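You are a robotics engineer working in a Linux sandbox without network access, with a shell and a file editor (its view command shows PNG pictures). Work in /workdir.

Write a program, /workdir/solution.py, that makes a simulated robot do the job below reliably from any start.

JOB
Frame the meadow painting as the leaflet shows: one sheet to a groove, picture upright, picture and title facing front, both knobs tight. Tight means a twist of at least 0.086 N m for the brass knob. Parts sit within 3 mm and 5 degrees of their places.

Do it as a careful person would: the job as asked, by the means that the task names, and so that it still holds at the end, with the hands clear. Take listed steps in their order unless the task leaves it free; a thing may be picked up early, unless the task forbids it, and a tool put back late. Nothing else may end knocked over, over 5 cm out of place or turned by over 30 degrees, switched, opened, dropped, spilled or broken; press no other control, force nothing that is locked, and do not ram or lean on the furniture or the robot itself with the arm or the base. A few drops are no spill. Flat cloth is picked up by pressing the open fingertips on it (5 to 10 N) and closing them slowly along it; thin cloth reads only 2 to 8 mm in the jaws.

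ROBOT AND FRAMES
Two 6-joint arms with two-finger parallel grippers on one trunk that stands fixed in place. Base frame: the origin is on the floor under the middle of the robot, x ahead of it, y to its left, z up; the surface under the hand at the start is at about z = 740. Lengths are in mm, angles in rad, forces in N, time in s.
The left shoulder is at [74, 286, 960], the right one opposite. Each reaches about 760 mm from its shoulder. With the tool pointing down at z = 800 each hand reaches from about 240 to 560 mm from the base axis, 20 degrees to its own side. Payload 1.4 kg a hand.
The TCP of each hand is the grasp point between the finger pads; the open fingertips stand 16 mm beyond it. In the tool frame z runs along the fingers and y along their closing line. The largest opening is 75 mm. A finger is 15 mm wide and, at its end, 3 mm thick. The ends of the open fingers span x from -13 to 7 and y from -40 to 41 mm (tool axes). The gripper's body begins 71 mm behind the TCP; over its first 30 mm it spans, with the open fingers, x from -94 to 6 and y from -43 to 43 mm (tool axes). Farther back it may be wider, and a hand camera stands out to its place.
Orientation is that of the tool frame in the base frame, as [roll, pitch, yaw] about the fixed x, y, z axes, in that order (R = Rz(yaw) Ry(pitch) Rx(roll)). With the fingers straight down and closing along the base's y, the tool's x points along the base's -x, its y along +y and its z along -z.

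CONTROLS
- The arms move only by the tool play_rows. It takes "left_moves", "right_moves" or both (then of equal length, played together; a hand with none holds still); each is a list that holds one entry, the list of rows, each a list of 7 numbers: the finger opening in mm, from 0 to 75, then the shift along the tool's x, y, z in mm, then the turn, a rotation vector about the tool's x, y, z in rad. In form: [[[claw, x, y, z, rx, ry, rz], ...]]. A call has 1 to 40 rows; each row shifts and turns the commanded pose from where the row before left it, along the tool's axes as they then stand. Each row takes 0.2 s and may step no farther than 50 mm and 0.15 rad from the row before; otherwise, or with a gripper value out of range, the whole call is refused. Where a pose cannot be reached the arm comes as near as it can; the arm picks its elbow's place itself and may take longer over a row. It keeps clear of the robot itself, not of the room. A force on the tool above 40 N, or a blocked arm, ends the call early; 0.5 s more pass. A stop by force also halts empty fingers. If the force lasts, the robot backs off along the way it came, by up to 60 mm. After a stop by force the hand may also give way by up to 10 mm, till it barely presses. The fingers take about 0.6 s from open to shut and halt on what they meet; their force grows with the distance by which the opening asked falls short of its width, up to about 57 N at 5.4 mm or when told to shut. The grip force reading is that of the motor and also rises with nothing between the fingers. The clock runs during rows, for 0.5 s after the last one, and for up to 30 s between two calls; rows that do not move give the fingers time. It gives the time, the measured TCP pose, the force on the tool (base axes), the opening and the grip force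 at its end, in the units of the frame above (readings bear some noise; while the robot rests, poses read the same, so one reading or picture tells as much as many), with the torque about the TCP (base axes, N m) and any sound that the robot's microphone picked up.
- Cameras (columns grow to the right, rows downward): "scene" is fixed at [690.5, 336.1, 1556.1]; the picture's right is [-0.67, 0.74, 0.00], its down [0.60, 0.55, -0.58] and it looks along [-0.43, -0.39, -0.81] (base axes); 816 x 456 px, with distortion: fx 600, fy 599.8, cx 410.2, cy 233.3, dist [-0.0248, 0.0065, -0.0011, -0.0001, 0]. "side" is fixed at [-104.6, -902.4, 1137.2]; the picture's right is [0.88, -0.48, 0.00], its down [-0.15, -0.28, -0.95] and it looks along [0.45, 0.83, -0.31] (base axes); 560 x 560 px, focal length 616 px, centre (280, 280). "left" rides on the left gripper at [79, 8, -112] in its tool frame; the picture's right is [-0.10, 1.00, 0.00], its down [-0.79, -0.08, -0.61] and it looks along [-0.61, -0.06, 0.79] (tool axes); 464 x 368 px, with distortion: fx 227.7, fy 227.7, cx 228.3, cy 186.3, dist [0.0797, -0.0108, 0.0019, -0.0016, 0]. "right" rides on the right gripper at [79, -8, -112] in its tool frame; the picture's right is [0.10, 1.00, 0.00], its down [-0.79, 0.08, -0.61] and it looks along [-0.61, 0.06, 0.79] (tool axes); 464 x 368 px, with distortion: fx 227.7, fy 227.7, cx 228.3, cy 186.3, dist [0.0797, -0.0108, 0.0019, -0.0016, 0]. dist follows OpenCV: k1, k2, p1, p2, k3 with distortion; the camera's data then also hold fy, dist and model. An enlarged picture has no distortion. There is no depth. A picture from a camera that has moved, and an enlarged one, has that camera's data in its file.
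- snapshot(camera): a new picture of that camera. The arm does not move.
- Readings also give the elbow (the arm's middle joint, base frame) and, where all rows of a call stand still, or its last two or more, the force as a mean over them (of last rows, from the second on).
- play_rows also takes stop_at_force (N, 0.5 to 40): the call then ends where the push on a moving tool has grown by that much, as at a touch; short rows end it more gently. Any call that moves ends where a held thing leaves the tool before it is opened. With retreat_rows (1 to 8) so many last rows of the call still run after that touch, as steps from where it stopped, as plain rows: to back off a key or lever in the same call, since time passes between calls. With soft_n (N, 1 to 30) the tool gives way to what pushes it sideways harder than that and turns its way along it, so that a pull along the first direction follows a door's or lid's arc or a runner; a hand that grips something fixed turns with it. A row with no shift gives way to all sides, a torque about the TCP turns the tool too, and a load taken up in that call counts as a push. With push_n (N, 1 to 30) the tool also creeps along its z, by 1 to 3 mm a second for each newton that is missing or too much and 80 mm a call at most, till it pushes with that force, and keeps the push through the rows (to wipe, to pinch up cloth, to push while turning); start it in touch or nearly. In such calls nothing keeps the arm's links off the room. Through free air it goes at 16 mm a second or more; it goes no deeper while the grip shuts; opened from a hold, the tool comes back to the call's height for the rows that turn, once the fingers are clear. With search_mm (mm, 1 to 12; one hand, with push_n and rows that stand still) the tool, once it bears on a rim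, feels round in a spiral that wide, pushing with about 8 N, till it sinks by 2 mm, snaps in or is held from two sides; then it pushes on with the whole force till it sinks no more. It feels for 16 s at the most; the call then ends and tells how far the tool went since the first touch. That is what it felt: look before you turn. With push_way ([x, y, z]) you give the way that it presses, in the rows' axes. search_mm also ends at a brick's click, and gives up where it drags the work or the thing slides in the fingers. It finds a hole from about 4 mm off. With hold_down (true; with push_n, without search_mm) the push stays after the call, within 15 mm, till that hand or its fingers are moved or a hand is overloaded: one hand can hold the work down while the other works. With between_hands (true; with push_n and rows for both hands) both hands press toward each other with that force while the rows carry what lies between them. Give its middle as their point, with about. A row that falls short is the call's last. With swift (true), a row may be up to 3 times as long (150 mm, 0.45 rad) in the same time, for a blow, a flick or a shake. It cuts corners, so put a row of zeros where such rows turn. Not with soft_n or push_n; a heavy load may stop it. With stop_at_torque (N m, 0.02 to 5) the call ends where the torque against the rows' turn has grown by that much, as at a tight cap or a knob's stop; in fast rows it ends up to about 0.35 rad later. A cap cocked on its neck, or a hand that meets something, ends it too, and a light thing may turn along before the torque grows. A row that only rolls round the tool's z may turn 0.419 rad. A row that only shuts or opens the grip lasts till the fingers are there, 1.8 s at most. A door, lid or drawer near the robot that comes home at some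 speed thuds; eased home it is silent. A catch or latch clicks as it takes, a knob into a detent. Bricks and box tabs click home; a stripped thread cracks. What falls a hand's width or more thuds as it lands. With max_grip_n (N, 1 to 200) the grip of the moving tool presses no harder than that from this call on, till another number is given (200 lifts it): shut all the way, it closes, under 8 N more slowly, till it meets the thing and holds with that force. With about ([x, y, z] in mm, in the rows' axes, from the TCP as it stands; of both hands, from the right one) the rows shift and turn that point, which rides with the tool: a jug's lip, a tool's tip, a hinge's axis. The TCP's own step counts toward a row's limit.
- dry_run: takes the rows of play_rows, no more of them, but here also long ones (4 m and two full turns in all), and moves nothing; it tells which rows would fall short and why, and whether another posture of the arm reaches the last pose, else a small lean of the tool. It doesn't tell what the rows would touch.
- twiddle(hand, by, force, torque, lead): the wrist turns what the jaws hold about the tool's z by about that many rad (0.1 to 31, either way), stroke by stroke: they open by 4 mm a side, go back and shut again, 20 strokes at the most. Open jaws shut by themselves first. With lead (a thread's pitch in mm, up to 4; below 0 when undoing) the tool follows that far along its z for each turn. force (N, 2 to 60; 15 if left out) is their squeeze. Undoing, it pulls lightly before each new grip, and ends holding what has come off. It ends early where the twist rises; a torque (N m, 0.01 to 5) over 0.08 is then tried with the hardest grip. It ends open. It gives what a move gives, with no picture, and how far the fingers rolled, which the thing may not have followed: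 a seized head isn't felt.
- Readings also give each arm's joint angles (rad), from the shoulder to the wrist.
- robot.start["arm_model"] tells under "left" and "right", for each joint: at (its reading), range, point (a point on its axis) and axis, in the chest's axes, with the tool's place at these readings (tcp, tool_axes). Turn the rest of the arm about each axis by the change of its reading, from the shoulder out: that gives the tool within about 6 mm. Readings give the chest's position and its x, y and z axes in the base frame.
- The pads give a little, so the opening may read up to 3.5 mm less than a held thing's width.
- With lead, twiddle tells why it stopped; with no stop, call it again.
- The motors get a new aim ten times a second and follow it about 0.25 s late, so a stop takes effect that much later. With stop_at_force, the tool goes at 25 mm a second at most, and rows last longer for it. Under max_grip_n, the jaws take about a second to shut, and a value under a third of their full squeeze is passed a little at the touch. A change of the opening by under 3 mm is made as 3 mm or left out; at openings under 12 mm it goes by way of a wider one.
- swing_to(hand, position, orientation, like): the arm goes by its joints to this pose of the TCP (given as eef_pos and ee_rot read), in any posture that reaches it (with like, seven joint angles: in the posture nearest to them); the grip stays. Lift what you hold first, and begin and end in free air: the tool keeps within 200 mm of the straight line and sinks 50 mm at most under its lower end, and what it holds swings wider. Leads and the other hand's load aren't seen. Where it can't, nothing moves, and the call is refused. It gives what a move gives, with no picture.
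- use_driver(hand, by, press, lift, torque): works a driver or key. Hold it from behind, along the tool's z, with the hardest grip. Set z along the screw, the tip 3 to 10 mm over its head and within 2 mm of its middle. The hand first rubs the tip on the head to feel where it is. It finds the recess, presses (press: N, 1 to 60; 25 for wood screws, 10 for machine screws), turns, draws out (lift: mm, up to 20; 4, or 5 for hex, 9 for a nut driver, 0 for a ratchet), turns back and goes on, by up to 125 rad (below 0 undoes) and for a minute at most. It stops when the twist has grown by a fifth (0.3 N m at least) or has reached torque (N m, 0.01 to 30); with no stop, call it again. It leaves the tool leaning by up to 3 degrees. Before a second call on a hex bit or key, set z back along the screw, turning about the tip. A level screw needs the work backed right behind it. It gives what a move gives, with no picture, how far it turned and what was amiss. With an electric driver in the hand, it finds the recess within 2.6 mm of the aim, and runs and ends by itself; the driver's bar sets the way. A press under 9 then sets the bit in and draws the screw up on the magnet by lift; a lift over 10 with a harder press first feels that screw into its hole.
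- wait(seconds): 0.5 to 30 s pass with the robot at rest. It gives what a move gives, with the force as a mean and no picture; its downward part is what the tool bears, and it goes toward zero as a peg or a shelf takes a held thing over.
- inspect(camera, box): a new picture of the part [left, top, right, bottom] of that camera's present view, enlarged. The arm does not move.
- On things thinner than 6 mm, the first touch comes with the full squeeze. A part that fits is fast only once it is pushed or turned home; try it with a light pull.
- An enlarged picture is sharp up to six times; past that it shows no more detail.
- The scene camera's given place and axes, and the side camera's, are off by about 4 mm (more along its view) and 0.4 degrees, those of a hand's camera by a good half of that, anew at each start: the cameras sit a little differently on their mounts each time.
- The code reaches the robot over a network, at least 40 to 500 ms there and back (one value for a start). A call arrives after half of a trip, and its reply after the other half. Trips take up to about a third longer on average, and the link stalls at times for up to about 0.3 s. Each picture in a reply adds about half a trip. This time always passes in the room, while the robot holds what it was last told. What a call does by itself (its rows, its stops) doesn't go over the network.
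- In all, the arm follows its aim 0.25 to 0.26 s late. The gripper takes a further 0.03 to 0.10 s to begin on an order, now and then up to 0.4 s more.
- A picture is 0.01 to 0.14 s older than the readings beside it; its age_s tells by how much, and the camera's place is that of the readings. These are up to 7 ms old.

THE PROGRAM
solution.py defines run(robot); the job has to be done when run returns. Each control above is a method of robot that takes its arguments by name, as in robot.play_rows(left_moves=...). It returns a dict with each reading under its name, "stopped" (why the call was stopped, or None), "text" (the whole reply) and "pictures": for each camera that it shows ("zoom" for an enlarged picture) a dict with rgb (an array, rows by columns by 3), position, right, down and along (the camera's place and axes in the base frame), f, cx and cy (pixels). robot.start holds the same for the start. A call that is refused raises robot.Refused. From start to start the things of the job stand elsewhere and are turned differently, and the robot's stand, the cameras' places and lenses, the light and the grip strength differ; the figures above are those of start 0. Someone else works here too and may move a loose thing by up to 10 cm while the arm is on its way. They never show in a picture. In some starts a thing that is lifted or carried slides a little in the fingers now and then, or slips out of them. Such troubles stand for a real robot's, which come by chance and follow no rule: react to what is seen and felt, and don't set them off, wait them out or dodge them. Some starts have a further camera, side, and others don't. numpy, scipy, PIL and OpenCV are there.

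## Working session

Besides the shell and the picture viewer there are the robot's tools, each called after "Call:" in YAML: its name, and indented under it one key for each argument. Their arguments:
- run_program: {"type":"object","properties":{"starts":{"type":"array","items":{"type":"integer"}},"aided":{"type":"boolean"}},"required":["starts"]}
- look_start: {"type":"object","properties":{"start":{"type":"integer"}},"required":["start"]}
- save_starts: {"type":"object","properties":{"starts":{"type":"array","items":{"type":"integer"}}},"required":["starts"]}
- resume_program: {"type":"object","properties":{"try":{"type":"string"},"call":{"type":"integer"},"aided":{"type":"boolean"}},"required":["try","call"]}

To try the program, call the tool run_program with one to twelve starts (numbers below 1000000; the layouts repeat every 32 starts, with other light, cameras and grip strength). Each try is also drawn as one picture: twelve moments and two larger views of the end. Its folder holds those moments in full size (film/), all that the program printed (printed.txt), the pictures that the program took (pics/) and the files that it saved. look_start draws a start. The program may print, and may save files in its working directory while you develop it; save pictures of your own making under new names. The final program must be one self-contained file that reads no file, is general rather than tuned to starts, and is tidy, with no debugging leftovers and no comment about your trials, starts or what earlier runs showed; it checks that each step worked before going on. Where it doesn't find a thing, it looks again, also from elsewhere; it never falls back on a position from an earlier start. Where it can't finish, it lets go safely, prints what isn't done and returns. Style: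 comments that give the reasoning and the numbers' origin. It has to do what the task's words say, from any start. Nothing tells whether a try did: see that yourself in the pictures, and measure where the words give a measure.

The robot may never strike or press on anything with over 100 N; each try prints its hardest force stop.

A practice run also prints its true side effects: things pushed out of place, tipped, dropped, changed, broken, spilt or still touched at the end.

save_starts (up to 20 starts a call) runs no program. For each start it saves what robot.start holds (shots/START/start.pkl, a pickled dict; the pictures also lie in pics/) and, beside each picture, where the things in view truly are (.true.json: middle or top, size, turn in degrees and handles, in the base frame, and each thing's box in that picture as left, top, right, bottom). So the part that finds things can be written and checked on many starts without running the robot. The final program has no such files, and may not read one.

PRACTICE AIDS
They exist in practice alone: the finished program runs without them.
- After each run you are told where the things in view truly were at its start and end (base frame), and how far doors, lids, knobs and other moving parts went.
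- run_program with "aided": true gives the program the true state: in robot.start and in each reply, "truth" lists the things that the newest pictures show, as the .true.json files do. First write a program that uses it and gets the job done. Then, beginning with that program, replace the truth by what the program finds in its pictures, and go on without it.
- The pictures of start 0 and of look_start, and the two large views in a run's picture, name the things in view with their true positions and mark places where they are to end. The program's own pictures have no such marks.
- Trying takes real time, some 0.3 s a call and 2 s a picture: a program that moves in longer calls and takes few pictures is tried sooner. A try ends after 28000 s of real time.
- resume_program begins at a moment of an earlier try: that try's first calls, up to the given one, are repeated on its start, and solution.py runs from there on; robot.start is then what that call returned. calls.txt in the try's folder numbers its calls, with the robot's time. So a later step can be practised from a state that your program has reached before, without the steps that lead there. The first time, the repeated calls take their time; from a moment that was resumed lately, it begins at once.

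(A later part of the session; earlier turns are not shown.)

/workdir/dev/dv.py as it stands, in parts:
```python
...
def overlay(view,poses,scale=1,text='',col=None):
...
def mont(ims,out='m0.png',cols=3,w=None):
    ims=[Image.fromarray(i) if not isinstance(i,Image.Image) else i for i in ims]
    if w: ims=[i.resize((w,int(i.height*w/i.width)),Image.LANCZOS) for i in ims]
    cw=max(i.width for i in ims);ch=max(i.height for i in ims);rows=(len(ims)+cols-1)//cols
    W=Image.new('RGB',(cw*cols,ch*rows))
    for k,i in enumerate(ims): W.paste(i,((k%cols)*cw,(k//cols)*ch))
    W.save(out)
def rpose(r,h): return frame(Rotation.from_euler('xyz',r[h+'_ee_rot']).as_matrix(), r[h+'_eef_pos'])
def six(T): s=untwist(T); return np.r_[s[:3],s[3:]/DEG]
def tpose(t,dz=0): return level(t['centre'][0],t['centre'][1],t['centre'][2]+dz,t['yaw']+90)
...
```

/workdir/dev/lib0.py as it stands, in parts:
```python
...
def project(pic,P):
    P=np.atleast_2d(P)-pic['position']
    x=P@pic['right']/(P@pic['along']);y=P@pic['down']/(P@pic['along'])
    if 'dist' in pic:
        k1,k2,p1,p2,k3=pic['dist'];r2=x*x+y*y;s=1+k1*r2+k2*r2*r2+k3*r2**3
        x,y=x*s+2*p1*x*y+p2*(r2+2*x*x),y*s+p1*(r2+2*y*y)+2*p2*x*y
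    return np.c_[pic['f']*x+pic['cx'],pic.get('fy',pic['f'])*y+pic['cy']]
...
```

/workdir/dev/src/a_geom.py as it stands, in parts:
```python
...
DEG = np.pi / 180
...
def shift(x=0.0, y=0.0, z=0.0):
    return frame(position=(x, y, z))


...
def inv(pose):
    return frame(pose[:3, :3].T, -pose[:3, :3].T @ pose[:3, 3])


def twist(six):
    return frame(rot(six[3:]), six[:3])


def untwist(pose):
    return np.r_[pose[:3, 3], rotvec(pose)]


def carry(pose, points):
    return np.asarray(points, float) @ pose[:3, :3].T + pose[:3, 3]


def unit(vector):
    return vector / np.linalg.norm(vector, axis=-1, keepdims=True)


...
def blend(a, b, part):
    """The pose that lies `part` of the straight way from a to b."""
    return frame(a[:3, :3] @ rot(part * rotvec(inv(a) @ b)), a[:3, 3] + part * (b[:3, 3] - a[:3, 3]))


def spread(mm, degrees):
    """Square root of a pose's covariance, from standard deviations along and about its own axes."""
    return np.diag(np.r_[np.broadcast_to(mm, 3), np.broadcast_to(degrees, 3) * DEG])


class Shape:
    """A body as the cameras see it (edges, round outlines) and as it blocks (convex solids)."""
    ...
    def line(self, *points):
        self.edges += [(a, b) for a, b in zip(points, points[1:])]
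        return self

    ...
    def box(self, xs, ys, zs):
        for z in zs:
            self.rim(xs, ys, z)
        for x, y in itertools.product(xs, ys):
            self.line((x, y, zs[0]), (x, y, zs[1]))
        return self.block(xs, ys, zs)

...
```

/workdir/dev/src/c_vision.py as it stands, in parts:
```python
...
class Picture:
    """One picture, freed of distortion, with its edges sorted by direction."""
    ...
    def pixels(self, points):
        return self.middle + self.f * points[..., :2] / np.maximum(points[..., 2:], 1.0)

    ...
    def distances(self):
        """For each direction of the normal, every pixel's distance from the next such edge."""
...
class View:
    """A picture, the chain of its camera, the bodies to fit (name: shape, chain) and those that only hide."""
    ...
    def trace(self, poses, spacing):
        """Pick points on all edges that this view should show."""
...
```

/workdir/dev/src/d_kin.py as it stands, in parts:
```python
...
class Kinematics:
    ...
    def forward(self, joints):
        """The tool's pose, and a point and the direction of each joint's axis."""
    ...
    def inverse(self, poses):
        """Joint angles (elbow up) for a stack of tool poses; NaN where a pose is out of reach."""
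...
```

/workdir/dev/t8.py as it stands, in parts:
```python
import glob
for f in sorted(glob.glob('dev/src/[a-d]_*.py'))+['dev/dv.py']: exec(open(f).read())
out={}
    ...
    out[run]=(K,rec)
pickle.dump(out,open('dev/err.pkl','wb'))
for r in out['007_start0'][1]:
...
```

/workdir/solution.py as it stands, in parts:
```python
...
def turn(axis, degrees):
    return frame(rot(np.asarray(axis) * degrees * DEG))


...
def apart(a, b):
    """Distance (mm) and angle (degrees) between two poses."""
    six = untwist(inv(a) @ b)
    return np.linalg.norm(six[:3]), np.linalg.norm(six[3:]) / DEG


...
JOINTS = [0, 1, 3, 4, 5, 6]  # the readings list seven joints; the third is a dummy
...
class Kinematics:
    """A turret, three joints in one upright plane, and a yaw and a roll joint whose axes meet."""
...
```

```bash
cd /workdir && cat > dev/t9.py <<'EOF'
import glob
for f in sorted(glob.glob('dev/src/[a-d]_*.py'))+['dev/dv.py']: exec(open(f).read())
from scipy.optimize import least_squares
D=pickle.load(open('dev/err.pkl','rb'))
def torques(K,q):
    pose,pts,ax=K.forward(q)
    c=[(0.5*(pts[1]+pts[2]),1.3,2),(0.5*(pts[2]+pts[3]),1.0,3),(0.5*(pts[3]+pts[4]),0.45,4),(carry(pose,[-44,0,-166]),0.4,5),(carry(pose,[-30,0,-90]),0.8,6)]
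    t=np.zeros(6)
    for p,m,n in c:
        t[:n]+=np.einsum('jk,jk->j',np.cross((p-pts[:n])/1000,[0,0,-9.81*m]),ax[:n])
    return t
def model(K,q,p,tau):
    dq=p[0:6]+p[6:12]*tau+p[12:18]*np.tanh(tau/0.15)+p[36:42]*np.sin(q-K.range.mean(1))+p[42:48]*(np.cos(q-K.range.mean(1))-1)
    B=shift(*K.points[0]);T,pts,ax=K.forward(q+dq)
    T=shift(*(p[30]*unit(pts[2]-pts[1])+p[31]*unit(pts[3]-pts[2])+p[32]*unit(pts[4]-pts[3])+p[33]*ax[1]+p[34]*np.cross(ax[1],Z)))@T
    return B@twist(p[18:24])@inv(B)@T@twist(p[24:30])
sig=np.r_[[2*DEG]*6,np.array([0,.1,.2,.6,.6,.6])*DEG,np.array([0,.3,.3,.3,.3,.3])*DEG,[10]*3,[1*DEG]*3,[2]*3,[.3*DEG]*3,[3]*6,[.02]*12]
names='off comp bl base mount len sin cos'.split()
for mask in ([0,3,4],[0,1,3,4],[0,1,2,3,4],[0,1,2,3,4,5],[0,1,2,3,4,6,7]):
  print('==',[names[k] for k in mask])
  s=sig*np.repeat([k in mask for k in range(8)],6);act=s>0
  for run,(KK,rec) in D.items():
    for h in KK:
        K=KK[h];R=[r for r in rec if r['h']==h and r['n']>120 and r['sup']>0.45 and r['tag']=='err']
        for r in R:
            r['tau']=torques(K,r['q']);r['W']=np.linalg.inv(np.linalg.cholesky(r['root']@r['root'].T+spread(.3,.07)**2))
        def full(z): p=np.zeros(len(s));p[act]=z*s[act];return p
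        def res(z,raw=False):
            e=np.array([untwist(inv(r['T'])@model(K,r['q'],full(z),r['tau'])) for r in R])
            return e*np.r_[1,1,1,[1/DEG]*3] if raw else np.r_[np.concatenate([r['W']@x for r,x in zip(R,e)]),z]
        o=least_squares(res,np.zeros(act.sum()),loss='soft_l1');e=res(o.x,True);p=full(o.x)
        sc=np.r_[[1/DEG]*18,1,1,1,[1/DEG]*3,1,1,1,[1/DEG]*3,[1]*6,[1/DEG]*12]
        print(run[9:],h[0],round(o.cost),np.median(np.abs(e),0),*[f'{names[k]} {(p*sc)[6*k:6*k+6].round(1 if k in(0,3,4,5) else 2)}' for k in mask if len(mask)==5 or k>4])
EOF
python dev/t9.py
```

```text
== ['off', 'base', 'mount']
0 l 140 [0.55 0.86 0.57 0.18 0.12 0.14]
0 r 139 [0.38 0.44 0.25 0.18 0.18 0.12]
7 l 147 [0.89 0.86 0.52 0.23 0.24 0.17]
7 r 81 [0.37 0.41 0.44 0.12 0.2  0.08]
8 l 151 [0.7  0.41 0.52 0.14 0.12 0.14]
8 r 131 [0.33 0.5  0.41 0.12 0.19 0.11]
== ['off', 'comp', 'base', 'mount']
0 l 119 [0.5  0.73 0.53 0.11 0.16 0.1 ]
0 r 119 [0.55 0.36 0.21 0.11 0.07 0.11]
7 l 115 [0.66 1.04 0.7  0.23 0.19 0.13]
7 r 51 [0.19 0.32 0.26 0.09 0.08 0.07]
8 l 123 [0.52 0.45 0.45 0.09 0.1  0.15]
8 r 80 [0.34 0.28 0.25 0.07 0.1  0.08]
== ['off', 'comp', 'bl', 'base', 'mount']
0 l 115 [0.45 0.67 0.57 0.14 0.13 0.08] off [-0.5  0.5  1.   1.1 -1.6  1.8] comp [ 0.    0.02  0.01  0.26  1.2  -0.  ] bl [0.   0.01 0.02 0.15 0.04 0.01] base [10.9  3.2  1.6 -0.1 -1.1  0.1] mount [-2.4  0.2  2.   0.2  0.1 -0. ]
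0 r 111 [0.6  0.31 0.23 0.09 0.05 0.1 ] off [ 0.4 -0.2  0.2  4.2  0.5  2.3] comp [ 0.    0.05  0.05  0.35  0.26 -0.14] bl [ 0.   -0.    0.01  0.15  0.21 -0.33] base [20.7 -2.8 -1.7  0.2 -0.7  0.1] mount [ 2.9 -1.9  0.9  0.   0.2  0.1]
7 l 98 [0.65 0.99 0.67 0.17 0.16 0.15] off [ 0.   0.3  0.3  1.9  0.2 -1.1] comp [ 0.    0.04  0.07  0.38 -0.08  0.07] bl [0.   0.01 0.01 0.23 0.32 0.11] base [11.4 -0.3  2.4 -0.1 -1.  -0. ] mount [-0.8  0.7  2.9 -0.1 -0.   0. ]
7 r 45 [0.24 0.29 0.22 0.08 0.07 0.09] off [-0.1  0.  -0.4  1.7 -0.5 -0.4] comp [0.   0.05 0.03 0.25 0.89 0.03] bl [ 0.    0.   -0.01  0.18  0.01  0.07] base [ 5.8 -0.6 -2.1 -0.  -0.6 -0. ] mount [ 1.5 -2.7  1.1  0.3  0.3  0. ]
8 l 116 [0.45 0.45 0.43 0.08 0.1  0.13] off [ 0.3  0.6  0.6  1.9  0.7 -3.4] comp [ 0.    0.04 -0.05  0.37  0.66  0.13] bl [0.   0.01 0.01 0.18 0.1  0.29] base [ 9.5 -2.  -0.2  0.2 -1.1 -0.1] mount [ 2.1 -2.1 -1.6  0.   0.2  0.1]
8 r 72 [0.27 0.24 0.18 0.06 0.07 0.07] off [0.3 0.  0.3 0.9 1.6 0.5] comp [0.   0.05 0.02 0.21 0.35 0.07] bl [0.   0.   0.01 0.17 0.17 0.13] base [ 6.3  1.5 -1.3 -0.1 -0.9  0.1] mount [-3.7 -1.7 -0.   0.   0.3  0. ]
== ['off', 'comp', 'bl', 'base', 'mount', 'len']
0 l 113 [0.33 0.58 0.64 0.1  0.14 0.08] len [ 0.6  1.2  0.4 -1.2 -0.9  0. ]
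0 r 108 [0.44 0.47 0.28 0.1  0.07 0.1 ] len [-0.7 -1.1 -0.8  0.1  0.1  0. ]
7 l 93 [0.66 0.76 0.81 0.13 0.16 0.15] len [-1.   0.8 -4.4 -0.4 -0.9  0. ]
7 r 45 [0.24 0.28 0.24 0.08 0.08 0.08] len [-0.3 -0.2 -0.1  0.1  0.3  0. ]
8 l 110 [0.55 0.41 0.37 0.09 0.09 0.13] len [-1.7 -0.5  0.5  0.8  1.4  0. ]
8 r 70 [0.32 0.21 0.13 0.08 0.07 0.06] len [-0.1 -0.2 -0.2 -0.1 -0.7  0. ]
== ['off', 'comp', 'bl', 'base', 'mount', 'sin', 'cos']
0 l 111 [0.48 0.57 0.58 0.11 0.12 0.08] sin [ 0.01  0.06  0.04 -0.25 -0.46  0.05] cos [-0.24 -0.19 -0.13 -0.27 -0.17  0.11]
0 r 103 [0.41 0.4  0.23 0.08 0.06 0.1 ] sin [-0.19  0.01 -0.18 -0.1  -0.02 -0.02] cos [ 0.43 -0.32 -0.01  0.04 -0.55 -0.18]
7 l 86 [0.61 0.69 0.5  0.14 0.15 0.12] sin [-0.29 -0.3  -0.05  0.72  0.3  -0.01] cos [ 0.28  0.55 -0.83  0.37 -0.51  0.04]
7 r 39 [0.26 0.24 0.16 0.07 0.07 0.08] sin [-0.07  0.06 -0.07  0.13 -0.4   0.04] cos [ 0.39  0.1  -0.05  0.23  0.24  0.06]
8 l 105 [0.53 0.45 0.36 0.1  0.08 0.1 ] sin [ 0.04  0.1  -0.26  0.35 -0.54  0.  ] cos [ 0.07  0.05 -0.14  0.47 -0.04  0.16]
8 r 67 [0.3  0.28 0.18 0.06 0.06 0.06] sin [-0.01  0.21 -0.03  0.08 -0.26  0.03] cos [ 0.29  0.28 -0.09  0.17 -0.2   0.05]
```

```bash
cd /workdir
cat > dev/t10.py <<'EOF'
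import glob
for f in sorted(glob.glob('dev/src/[a-d]_*.py'))+['dev/dv.py']: exec(open(f).read())
import matplotlib
EOF
python dev/t10.py 2>&1 | tail -1
cat > dev/t10.py <<'EOF'
import glob
for f in sorted(glob.glob('dev/src/[a-d]_*.py'))+['dev/dv.py']: exec(open(f).read())
D=pickle.load(open('dev/err.pkl','rb'))
def torques(K,q):
    pose,pts,ax=K.forward(q)
    c=[(0.5*(pts[1]+pts[2]),1.3,2),(0.5*(pts[2]+pts[3]),1.0,3),(0.5*(pts[3]+pts[4]),0.45,4),(carry(pose,[-44,0,-166]),0.4,5),(carry(pose,[-30,0,-90]),0.8,6)]
    t=np.zeros(6)
    for p,m,n in c:
        t[:n]+=np.einsum('jk,jk->j',np.cross((p-pts[:n])/1000,[0,0,-9.81*m]),ax[:n])
    return t
for run,(KK,rec) in D.items():
    for h in KK:
        K=KK[h];R=[r for r in rec if r['h']==h];A=[]
        for a,b in zip(R,R[1:]):
            if b['tag']!='err': continue
            d=b['qc']-K.inverse(blend(a['cmd'],b['cmd'],0.9))[0]
            A.append((np.sign(d)*(np.abs(d)>0.004),torques(K,b['q']),b['qc']-b['q']))
        S,T,E=map(np.array,zip(*A));out=[]
        for j in range(6):
            m=S[:,j]!=0;M=np.c_[S[m,j],np.ones(m.sum()),T[m,j]-T[m,j].mean()][:,:3 if j in(1,2,3) else 2];c=np.linalg.lstsq(M,E[m,j]/DEG,rcond=None)[0];out.append(f'{c} r{np.std(M@c-E[m,j]/DEG):.2f}')
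        print(run[9:],h[0],*out)
EOF
python dev/t10.py; python - <<'EOF'
import pickle
R=pickle.load(open('/workdir/runs/007_start0/log.pkl','rb'))
e=R['log'][20];print({k:v for k,v in e['r'].items() if 'right' not in k and 'chest' not in k});print({k:v for k,v in e['pic'].items() if k!='rgb'})
EOF
```

```text
ModuleNotFoundError: No module named 'matplotlib'
0 l [ 0.13 -0.09] r0.16 [ 0.28  0.15 -0.03] r0.27 [ 0.17 -0.18 -0.03] r0.42 [ 0.13 -0.02 -0.03] r0.34 [ 0.21 -0.14] r0.16 [ 0.24 -0.05] r0.23
0 r [0.16 0.04] r0.14 [ 0.2  -0.06  0.  ] r0.19 [ 0.19 -0.06  0.2 ] r0.21 [0.12 0.1  0.14] r0.16 [ 0.11 -0.12] r0.13 [0.16 0.02] r0.20
7 l [ 0.09 -0.12] r0.11 [0.19 0.34 0.03] r0.27 [ 0.27 -0.39  0.03] r0.47 [ 0.2   0.25 -0.05] r0.30 [ 0.16 -0.15] r0.14 [ 0.16 -0.  ] r0.21
7 r [ 0.09 -0.  ] r0.10 [ 0.28 -0.   -0.06] r0.26 [ 0.13 -0.19 -0.15] r0.35 [0.18 0.22 0.14] r0.24 [ 0.19 -0.08] r0.14 [ 0.19 -0.15] r0.16
8 l [ 0.18 -0.05] r0.15 [0.3  0.04 0.01] r0.25 [0.2  0.02 0.06] r0.40 [ 0.13 -0.15 -0.17] r0.29 [ 0.23 -0.09] r0.13 [0.17 0.01] r0.24
8 r [ 0.21 -0.07] r0.22 [ 0.02 -0.09  0.11] r0.37 [ 0.18 -0.04 -0.15] r0.39 [ 0.28 -0.14 -0.02] r0.34 [0.14 0.03] r0.26 [0.14 0.06] r0.32
{'stopped': None, 'time_s': 75.9, 'left_eef_pos': [367.9, -93.3, 908.2], 'left_ee_rot': [2.402, 0.466, 1.625], 'left_contact_force': [-0.6, -0.7, 0.3], 'left_ft_torque': [-0.01, -0.03, -0.01], 'left_gripper_width': 74.9, 'left_grip_force': 0.0, 'left_joint angles': [1.1, 0.508, 0.0, 1.698, 0.216, 2.073, -0.426], 'left_elbow': [126.8, 168.0, 1191.1], "left joints allow a turn about the tool's z of": [1.571, -2.443]}
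{'position': array([291.1,  13. , 950.9]), 'right': array([0.7224, 0.253 , 0.6436]), 'down': array([-0.441 , -0.5483,  0.7106]), 'along': array([ 0.5326, -0.7971, -0.2844]), 'f': 227.7, 'cx': 228.3, 'cy': 186.3, 'fy': 227.7, 'dist': array([ 0.0797, -0.0108,  0.0019, -0.0016,  0.    ]), 'model': 'radial', 'age_s': 0.103}
```

```bash
cd /workdir && cat > dev/probe2.py <<'EOF'
def run(robot):
    h='right';K=Kinematics(robot.start,h);cmd=[rpose(robot.start,h)];log=[]
    def go(G,tag,step=30,still=0):
        n=max(1,int(np.ceil(max(apart(cmd[0],G)[0]/step,apart(cmd[0],G)[1]*DEG/.12))))
        P=[blend(cmd[0],G,k/n) for k in range(n+1)]
        rows=[[75.,*map(float,untwist(inv(a)@b))] for a,b in zip(P,P[1:])]+[[75.,0,0,0,0,0,0]]*still
        r=robot.play_rows(right_moves=[rows]);cmd[0]=G
        log.append(dict(tag=tag,cmd=G,H=rpose(r,h),q=np.array(r[h+'_joint angles'])[JOINTS],f=r[h+'_contact_force'],t=r[h+'_ft_torque']))
    for G in (shift(280,-200,1000)@np.diag([-1.,1,-1,1]),shift(380,-250,1010)@turn(Y,-40)@np.diag([-1.,1,-1,1])):
        go(G,'far');go(G,'rest',still=5);q0=K.inverse(G)[0]
        for j in range(6):
            for a in [.2,.4,.6,.8,.6,.4,.2,0,-.2,-.4,-.6,-.8,-.4,0]:
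                go(K.forward(q0+np.eye(6)[j]*a*DEG)[0],('j',j,a))
        for k in range(3):
            for s in (-1,1):
                go(shift(*(np.eye(3)[k]*s*25))@G,('out',k,s));go(G,('back',k,s));go(G,('wait',k,s),still=6)
    pickle.dump((K.__dict__,log),open('log.pkl','wb'))
EOF
cat dev/src/[a-d]_*.py dev/dv.py dev/probe2.py > solution.py
```

```text
(no output)
```

Call:
run_program:
  starts: [0,8]

```text
start 0: the program ran to its end; ended at 191 s after 208 calls; force stops 0; side effects: none; picture: runs/008_start0/film.png
truly, at the start (base frame, mm): frame foot middle [380.0, -136.0, 751.0], turned -88.0 degrees; frame upright middle [427.0, -351.0, 845.0], turned -91.0 degrees; frame upright middle [425.0, -421.0, 845.0], turned -91.0 degrees; bottom rail middle [492.0, -307.0, 755.0], turned 71.0 degrees; top rail middle [304.0, -481.0, 771.0], turned -91.0 degrees; title block middle [203.0, -118.0, 752.0], turned -130.0 degrees; clear pane middle [322.0, 197.0, 823.0], turned -87.0 degrees; window mount middle [325.0, 57.0, 823.0], turned -87.0 degrees; meadow painting middle [424.0, 202.0, 823.0], turned -87.0 degrees; backing board middle [431.0, 62.0, 823.0], turned -87.0 degrees; brass knob middle [303.0, -331.0, 772.0], turned -91.0 degrees; brass knob middle [302.0, -376.0, 772.0], turned -91.0 degrees; sheet rack middle [374.0, 130.0, 755.0], turned -87.0 degrees; frame parts board middle [363.0, -437.0, 750.0], turned -91.0 degrees; frame leaflet middle [635.0, -140.0, 873.0], turned -90.0 degrees
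truly, at the end (base frame, mm): frame foot middle [380.0, -136.0, 751.0], turned -88.0 degrees; frame upright middle [427.0, -351.0, 845.0], turned -91.0 degrees; frame upright middle [425.0, -421.0, 845.0], turned -91.0 degrees; bottom rail middle [492.0, -307.0, 755.0], turned 71.0 degrees; top rail middle [304.0, -481.0, 771.0], turned -91.0 degrees; title block middle [203.0, -118.0, 752.0], turned -130.0 degrees; clear pane middle [322.0, 197.0, 823.0], turned -87.0 degrees; window mount middle [325.0, 57.0, 823.0], turned -87.0 degrees; meadow painting middle [424.0, 202.0, 823.0], turned -87.0 degrees; backing board middle [431.0, 62.0, 823.0], turned -87.0 degrees; brass knob middle [303.0, -331.0, 772.0], turned -91.0 degrees; brass knob middle [302.0, -376.0, 772.0], turned -91.0 degrees; sheet rack middle [374.0, 130.0, 755.0], turned -87.0 degrees; frame parts board middle [363.0, -437.0, 750.0], turned -91.0 degrees; frame leaflet middle [635.0, -140.0, 873.0], turned -90.0 degrees

start 8: the program ran to its end; ended at 179 s after 208 calls; force stops 0; side effects: none; picture: runs/008_start8/film.png
truly, at the start (base frame, mm): frame foot middle [442.0, 3.0, 751.0], turned -101.0 degrees; frame upright middle [477.0, -182.0, 845.0], turned -90.0 degrees; frame upright middle [477.0, -252.0, 845.0], turned -90.0 degrees; bottom rail middle [553.0, -301.0, 755.0], turned -71.0 degrees; top rail middle [357.0, -315.0, 771.0], turned -90.0 degrees; title block middle [270.0, -220.0, 752.0], turned -23.0 degrees; clear pane middle [380.0, 339.0, 823.0], turned -88.0 degrees; window mount middle [381.0, 199.0, 823.0], turned -88.0 degrees; meadow painting middle [482.0, 343.0, 823.0], turned -88.0 degrees; backing board middle [488.0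, 203.0, 823.0], turned -88.0 degrees; brass knob middle [353.0, -165.0, 772.0], turned -90.0 degrees; brass knob middle [353.0, -210.0, 772.0], turned -90.0 degrees; sheet rack middle [432.0, 271.0, 755.0], turned -88.0 degrees; frame parts board middle [415.0, -270.0, 750.0], turned -90.0 degrees; frame leaflet middle [675.0, -11.0, 873.0], turned -90.0 degrees
truly, at the end (base frame, mm): frame foot middle [442.0, 3.0, 751.0], turned -101.0 degrees; frame upright middle [477.0, -182.0, 845.0], turned -90.0 degrees; frame upright middle [477.0, -252.0, 845.0], turned -90.0 degrees; bottom rail middle [553.0, -301.0, 755.0], turned -71.0 degrees; top rail middle [357.0, -315.0, 771.0], turned -90.0 degrees; title block middle [270.0, -220.0, 752.0], turned -23.0 degrees; clear pane middle [380.0, 339.0, 823.0], turned -88.0 degrees; window mount middle [381.0, 199.0, 823.0], turned -88.0 degrees; meadow painting middle [482.0, 343.0, 823.0], turned -88.0 degrees; backing board middle [488.0, 203.0, 823.0], turned -88.0 degrees; brass knob middle [353.0, -165.0, 772.0], turned -90.0 degrees; brass knob middle [353.0, -210.0, 772.0], turned -90.0 degrees; sheet rack middle [432.0, 271.0, 755.0], turned -88.0 degrees; frame parts board middle [415.0, -270.0, 750.0], turned -90.0 degrees; frame leaflet middle [675.0, -11.0, 873.0], turned -90.0 degrees
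```

```bash
cd /workdir && cat > dev/t10.py <<'EOF'
import glob
for f in sorted(glob.glob('dev/src/[a-d]_*.py'))+['dev/dv.py']: exec(open(f).read())
for run in ('008_start0','008_start8'):
    d,log=pickle.load(open(f'runs/{run}/log.pkl','rb'));K=Kinematics.__new__(Kinematics);K.__dict__=d
    print(run);prev=None
    for k,e in enumerate(log):
        qc=K.inverse(e['cmd'])[0];t=e['tag']
        if t=='rest': q0=qc;print('rest',(e['q']-qc)/DEG,(K.inverse(e['H'])[0]-e['q'])/DEG)
        elif t[0]=='j':
            if t[2]==.2 and log[k-1]['tag'][:2]!=t[:2]: print('j',t[1],end=' ')
            print(f"{(e['q']-q0)[t[1]]/DEG:5.2f}",end=' ')
            if log[k+1]['tag'][:2]!=t[:2]: print(' |',(e['q']-qc)/DEG)
        elif t[0]in('back',) and run[-1]=='0': print(t,(e['q']-qc)/DEG,e['H'][:3,3]-e['cmd'][:3,3],log[k+1]['H'][:3,3]-e['H'][:3,3],e['f'])
EOF
python dev/t10.py
```

```text
008_start0
rest [ 0.17  0.29 -0.57  0.3  -0.1   0.28] [ 0.01  0.02  0.16 -0.03  0.07  0.1 ]
j 0  0.17  0.34  0.45  0.85  0.74  0.57  0.28  0.28 -0.12 -0.35 -0.46 -0.75 -0.52 -0.12  | [-0.12  0.    0.06  0.13 -0.1   0.05]
j 1  0.00  0.00  0.23  0.40  0.52  0.40  0.40  0.29  0.00  0.00 -0.28 -0.57 -0.68 -0.17  | [-0.06 -0.17  0.17  0.13  0.13 -0.06]
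j 2  0.23  0.23  0.35  0.75  0.63  0.35  0.23  0.23 -0.05 -0.34 -0.34 -0.57 -0.57 -0.05  | [ 0.05  0.   -0.06  0.02  0.18  0.17]
j 3  0.01  0.01  0.13  0.70  0.70  0.42  0.42  0.01 -0.04 -0.04 -0.27 -0.27 -0.39 -0.27  | [ 0.17 -0.11  0.17 -0.27  0.13  0.05]
j 4  0.13  0.13  0.41  0.70  0.70  0.70  0.18  0.18  0.18 -0.22 -0.68 -0.68 -0.22 -0.22  | [-0.06  0.    0.06  0.02 -0.22  0.05]
j 5  0.05  0.57  0.57  0.57  0.68  0.68  0.68  0.05  0.05 -0.35 -0.46 -0.92 -0.46 -0.24  | [-0.06 -0.17  0.17  0.13  0.13 -0.23]
('back', 0, -1) [ 0.28 -0.11 -0.17  0.3   0.01  0.05] [-0.9  0.4  1. ] [0.2 0.1 0.3] [-4.9, -2.8, -2.1]
('back', 0, 1) [-0.12  0.4  -0.57  0.3   0.13 -0.06] [ 0.9 -0.4  0.5] [-0.9 -0.5 -0.1] [2.3, 1.1, 2.0]
('back', 1, -1) [-0.12  0.   -0.17  0.3   0.13 -0.12] [-0.4 -1.   0.7] [0.1 0.  0. ] [-2.1, -0.8, -1.3]
('back', 1, 1) [ 0.05  0.23 -0.63  0.53  0.01 -0.06] [0.1 0.  1.9] [-0.6 -0.2 -0.6] [4.9, 1.8, 2.9]
('back', 2, -1) [ 0.17  0.12 -0.17  0.3   0.13  0.05] [-0.8  0.5  0.4] [0.1 0.  0. ] [-1.2, -0.6, -1.8]
('back', 2, 1) [-0.06  0.29 -0.46  0.24  0.13  0.05] [1.1 0.2 0.3] [-0.3  0.2  0.1] [1.4, 0.6, 1.8]
rest [-0.05  0.06 -0.14  0.17 -0.16 -0.11] [ 0.11 -0.04  0.08 -0.01  0.16  0.11]
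j 0  0.07  0.35  0.35  0.75  0.53  0.35  0.07 -0.28 -0.28 -0.56 -0.74 -0.85 -0.56 -0.16  | [-0.16 -0.39  0.38 -0.12  0.07  0.01]
j 1 -0.39  0.06  0.06  0.29  0.29  0.29  0.18 -0.22 -0.11 -0.74 -0.74 -0.74 -0.74 -0.51  | [ 0.13 -0.51  0.26 -0.23  0.19  0.06]
j 2  0.15  0.55  0.95  1.24  1.12  0.66  0.38  0.03  0.26  0.15 -0.37 -0.37 -0.25  0.15  | [-0.04 -0.22  0.15 -0.23 -0.04  0.06]
j 3 -0.24  0.17  0.28  0.28  0.39  0.51  0.57  0.28 -0.24 -0.29 -0.29 -0.52 -0.52 -0.01  | [ 0.13 -0.34  0.26 -0.    0.19  0.06]
j 4 -0.04  0.24  0.19  0.47  0.65  0.65  0.24  0.24  0.36 -0.44 -0.44 -0.62 -0.44 -0.16  | [ 0.07 -0.34  0.15  0.11 -0.15 -0.11]
j 5  0.18  0.18  0.46  0.46  0.46  0.46  0.40  0.40 -0.11 -0.11 -0.63 -0.63 -0.63  0.00  | [-0.04 -0.34  0.26 -0.   -0.15  0.01]
('back', 0, -1) [ 0.35 -0.51  0.38  0.11  0.07  0.4 ] [-2.   1.8  0.3] [-0.1  0.   0. ] [-3.8, -0.1, -3.1]
('back', 0, 1) [-0.16 -0.11  0.15 -0.24 -0.21  0.06] [-0.1 -0.2  0. ] [ 0.  -0.1 -0.1] [1.8, 0.2, 2.6]
('back', 1, -1) [-0.05 -0.39  0.66 -0.29 -0.16  0.18] [-1.5 -0.1 -1.1] [ 0.1  0.1 -0.2] [-4.1, -2.4, -2.8]
('back', 1, 1) [-0.05 -0.11  0.03  0.11 -0.16  0.18] [-0.8  0.3 -0.1] [ 0.   0.  -0.1] [2.5, 1.4, 2.2]
('back', 2, -1) [-0.16 -0.11  0.38 -0.12 -0.16  0.06] [-0.8 -0.4 -1.3] [0.  0.1 0. ] [-0.4, 0.8, -3.0]
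('back', 2, 1) [-0.16 -0.34 -0.02  0.17 -0.21  0.06] [-1.1 -0.6  1.1] [-0.1  0.2  0. ] [1.3, 1.3, 2.1]
008_start8
rest [-0.16 -0.18 -0.21  0.29 -0.11 -0.1 ] [ 0.02 -0.04  0.02  0.04 -0.09  0.05]
j 0 -0.16  0.13  0.24  0.53  0.30  0.30  0.24  0.13 -0.27 -0.27 -0.50 -0.67 -0.50 -0.39  | [-0.4  -0.18  0.07  0.   -0.11 -0.11]
j 1  0.11  0.11  0.40  0.40  0.40  0.40  0.23  0.11 -0.18 -0.18 -0.81 -0.81 -0.52 -0.29  | [ 0.12 -0.29  0.19  0.23 -0.11  0.12]
j 2  0.36  0.36  0.47  0.59  0.59  0.19  0.19 -0.04 -0.33 -0.44 -0.96 -0.96 -0.84 -0.16  | [ 0.12 -0.   -0.16  0.    0.18  0.12]
j 3  0.01  0.12  0.52  0.52  0.52  0.52  0.23  0.23 -0.17 -0.05 -0.40 -0.68 -0.45 -0.05  | [ 0.12 -0.29  0.19 -0.06  0.18  0.24]
j 4  0.18  0.18  0.69  0.69  0.69  0.18  0.29  0.29 -0.11 -0.11 -0.39 -0.79 -0.28 -0.28  | [-0.17 -0.18  0.07  0.   -0.28  0.01]
j 5  0.02  0.02  0.65  0.53  0.53  0.42  0.25  0.25 -0.15 -0.15 -0.67 -0.67 -0.67 -0.27  | [-0.17 -0.12 -0.04  0.11  0.01 -0.28]
rest [ 0.2  -0.34  0.27  0.27  0.04  0.37] [ 0.04  0.01  0.02 -0.04  0.   -0.01]
j 0  0.31  0.31  0.48  0.83  0.60  0.43  0.08 -0.09 -0.21 -0.49 -0.49 -0.78 -0.61  0.02  | [ 0.01 -0.11 -0.02  0.26  0.15 -0.04]
j 1 -0.11 -0.11  0.18  0.18  0.18  0.18  0.01  0.01 -0.34 -0.40 -0.80 -0.80 -0.80 -0.40  | [ 0.07 -0.4   0.16  0.26 -0.08  0.13]
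j 2  0.44  0.44  0.55  1.07  0.96  0.78  0.44  0.38  0.04  0.04 -0.13 -0.36 -0.36 -0.02  | [ 0.07 -0.23 -0.02  0.09  0.03  0.13]
j 3 -0.02  0.50  0.50  0.50  0.50  0.50  0.16  0.16  0.16 -0.13 -0.13 -0.65 -0.70 -0.30  | [ 0.01 -0.23  0.27 -0.31  0.03  0.02]
j 4  0.04  0.04  0.21  0.62  0.62  0.62  0.33  0.33 -0.59 -0.59 -0.59 -0.47 -0.64 -0.36  | [-0.1  -0.34  0.38 -0.25 -0.37 -0.04]
j 5  0.26  0.43  0.43  0.95  0.95  0.43  0.37  0.37  0.26 -0.14 -0.14 -0.66 -0.43 -0.03  | [-0.1  -0.34  0.38 -0.02 -0.08 -0.04]
```

```bash
cd /workdir && cat > dev/t10.py <<'EOF'
import glob
for f in sorted(glob.glob('dev/src/[a-d]_*.py'))+['dev/dv.py']: exec(open(f).read())
from scipy.optimize import least_squares
s=pickle.load(open('shots/0/start.pkl','rb'));sc,sd=Picture(s['pictures']['scene']),Picture(s['pictures']['side'])
px=lambda p,P:p.pixels(carry(inv(p.pose),P))
o=least_squares(lambda v:np.r_[px(sc,[v[0],v[1],v[2]])-(744,351),px(sd,[v[0],-v[1],v[2]])-(295,333),px(sc,[v[0],v[1],v[3]])-(725,369),px(sd,[v[0],-v[1],v[3]])-(293,425)],[130,400,870,800]);print(o.x,o.fun)
x,w,z,z0=o.x
ims=[]
for n,c in((0,'side'),(3,'scene'),(5,'side'),(8,'scene'),(13,'scene'),(10,'side')):
    s=pickle.load(open(f'shots/{n}/start.pkl','rb'))
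    if c not in s['pictures']: c='scene'
    p=Picture(s['pictures'][c]);v=View(p,[p.pose],{'p':(Shape().box((-150,x),(-w,w),(z0,z)),[np.eye(4)])});im=overlay(v,{},col=(255,0,0))
    for h in('left','right'):
        K=Kinematics(s,h);T,pts,ax=K.forward(K.at)
        for q in list(pts)+[T[:3,3]]: cv2.circle(im,tuple(int(a) for a in px(p,q)),4,(0,255,0),-1)
    ims.append(cv2.resize(im,None,fx=400/im.shape[0],fy=400/im.shape[0],interpolation=cv2.INTER_AREA))
mont(ims,cols=2)
R=pickle.load(open('runs/007_start0/log.pkl','rb'))
for h in('left','right'):
    M=np.array([six(inv(rpose(e['r'],h))@Picture(e['pic']).pose) for e in R['log'] if e['hand']==h and e['tag']=='err']);print(M.mean(0),M.std(0),six(inv(rpose(R['start'],h))@Picture(R['start']['pictures'][h]).pose))
EOF
python dev/t10.py
```

```text
[176.52 426.55 891.49 799.78] [  6.05 -13.61   4.85   7.76  -6.63  -1.36   5.92  -1.88]
[  79.7     7.33 -112.22  -28.43  -31.34   91.8 ] [0.65 0.68 0.33 0.09 0.06 0.05] [  80.36    7.61 -112.22  -28.46  -31.28   91.78]
[  79.62   -7.92 -111.13  -30.61  -27.68   81.13] [0.27 0.28 0.15 0.05 0.05 0.06] [  79.66   -7.91 -111.01  -30.63  -27.64   81.19]
```

View /workdir/m0.png

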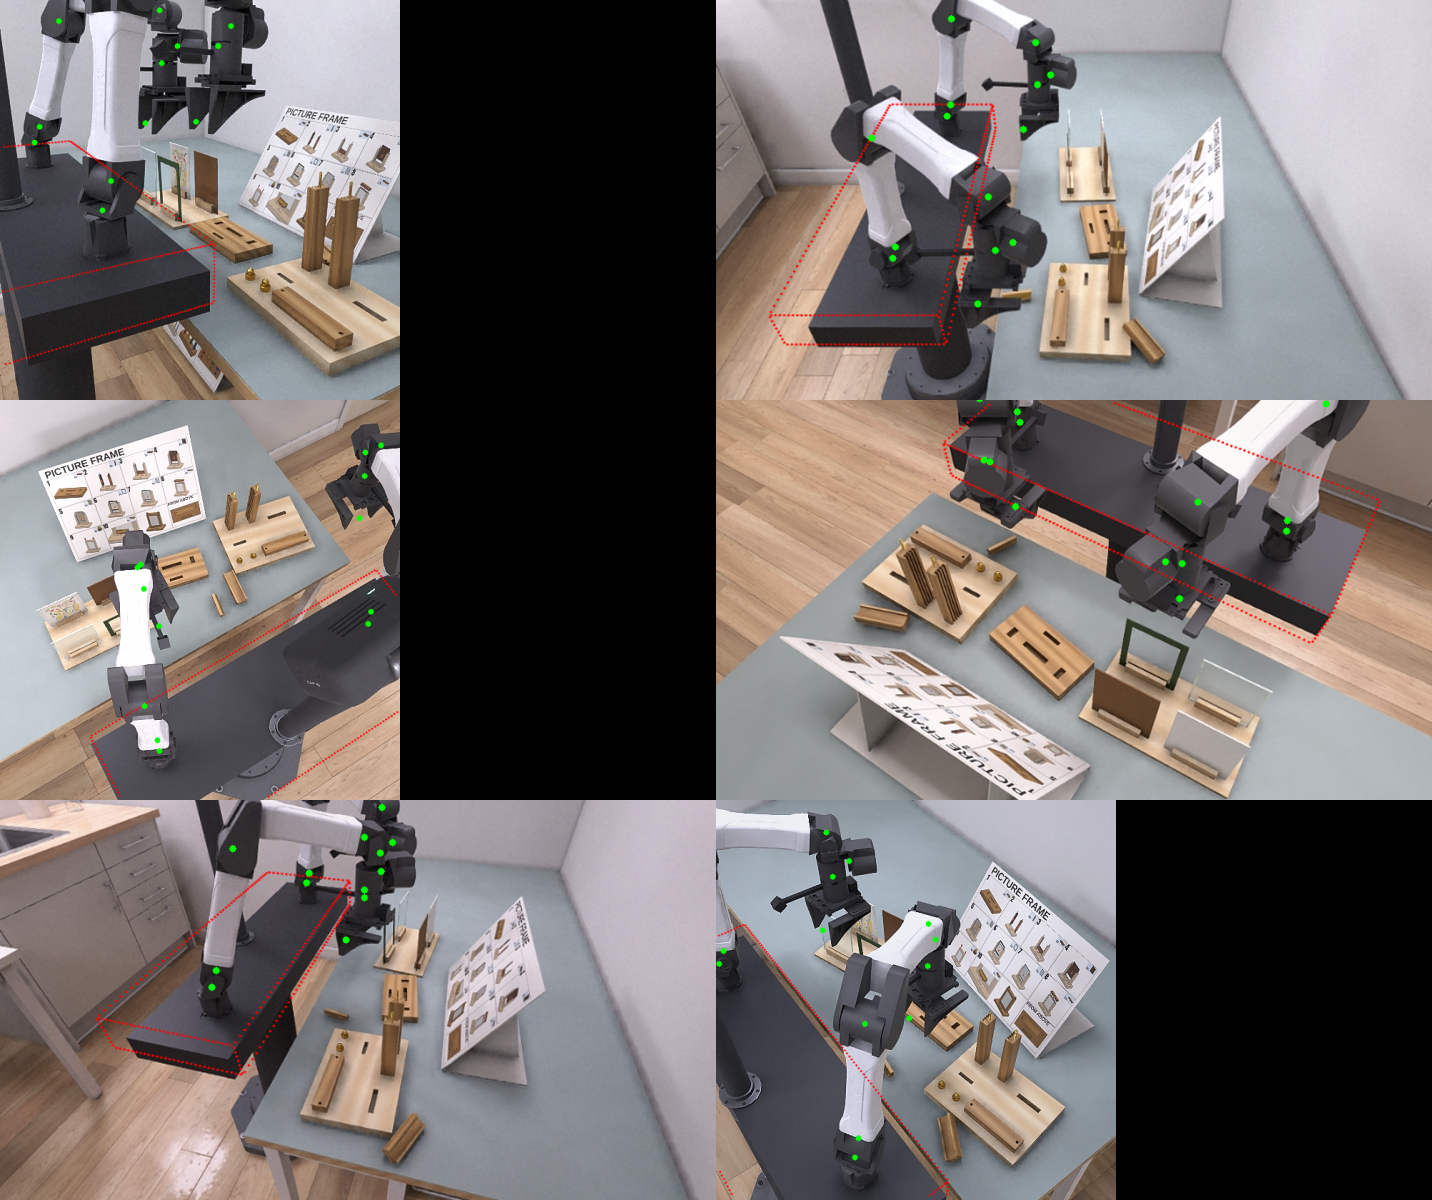

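```bash
cd /workdir && cat > dev/t10.py <<'EOF'
import glob
for f in sorted(glob.glob('dev/src/[a-d]_*.py'))+['dev/dv.py']: exec(open(f).read())
from scipy.optimize import differential_evolution
V=[]
for n in range(20):
    s=pickle.load(open(f'shots/{n}/start.pkl','rb'))
    for c in('scene','side'):
        if c not in s['pictures']: continue
        tr=json.load(open(f'shots/{n}/pics/000_{c}.true.json'))['things'];t={x['name']:x for x in tr}
        p=Picture(s['pictures'][c]);V.append((p,t))
def score(p,shape,T,w=2.5):
    v=View(p,[p.pose],{'p':(shape,[T])});v.trace({},12)
    if not len(v.names): return 0
    px=v.project({});b=np.round(np.arctan2(v.normals[:,1],v.normals[:,0])/np.pi*12).astype(int)%12
    return (1/(1+(p.distances()[b,(px[:,1]+1.5).astype(int),(px[:,0]+1.5).astype(int)]/w)**2)-.25).sum()
plat=lambda v:Shape().box((v[4],v[0]),(-v[1],v[1]),(v[3],v[2]))
o=differential_evolution(lambda v:-sum(score(p,plat(v),np.eye(4)) for p,t in V[::3]),[(130,190),(380,440),(850,890),(780,840),(-150,-50)],popsize=8,maxiter=30,polish=False,seed=0);print(o.x,o.fun)
leaf=lambda v:Shape().line(*[(x,y,z) for x,y,z in((v[0],-210,v[1]),(v[0],210,v[1]),(v[2],210,v[3]),(v[2],-210,v[3]),(v[0],-210,v[1]))])
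W=[(p,tpose(t['frame leaflet'])) for p,t in V if 'frame leaflet' in t]
print([(t['frame leaflet']['yaw'],t['frame leaflet']['size'][1],t['frame leaflet']['foot_top_z'][1]) for p,t in V[::3] if 'frame leaflet' in t])
o2=differential_evolution(lambda v:-sum(score(p,leaf(v),T) for p,T in W[::3]),[(-105,-70),(-135,-80),(40,105),(120,140)],popsize=8,maxiter=30,polish=False,seed=0);print(o2.x,o2.fun)
EOF
time python dev/t10.py
```

```text
[163.94 434.18 859.49 796.33 -78.89] -485.5018005371094
[(-90.0, 193.0, 1005.0), (-90.0, 193.0, 1005.0), (-90.0, 193.0, 1005.0), (-92.0, 193.0, 1005.0), (-90.0, 193.0, 1005.0), (-95.0, 193.0, 1005.0), (-97.0, 193.0, 1005.0), (-88.0, 193.0, 1005.0), (-85.0, 193.0, 1005.0), (-89.0, 193.0, 1005.0), (-91.0, 193.0, 1005.0)]
[ -92.98 -134.63   60.95  126.35] -270.06805419921875
real	0m6.196s
user	0m5.963s
sys	0m0.509s
```

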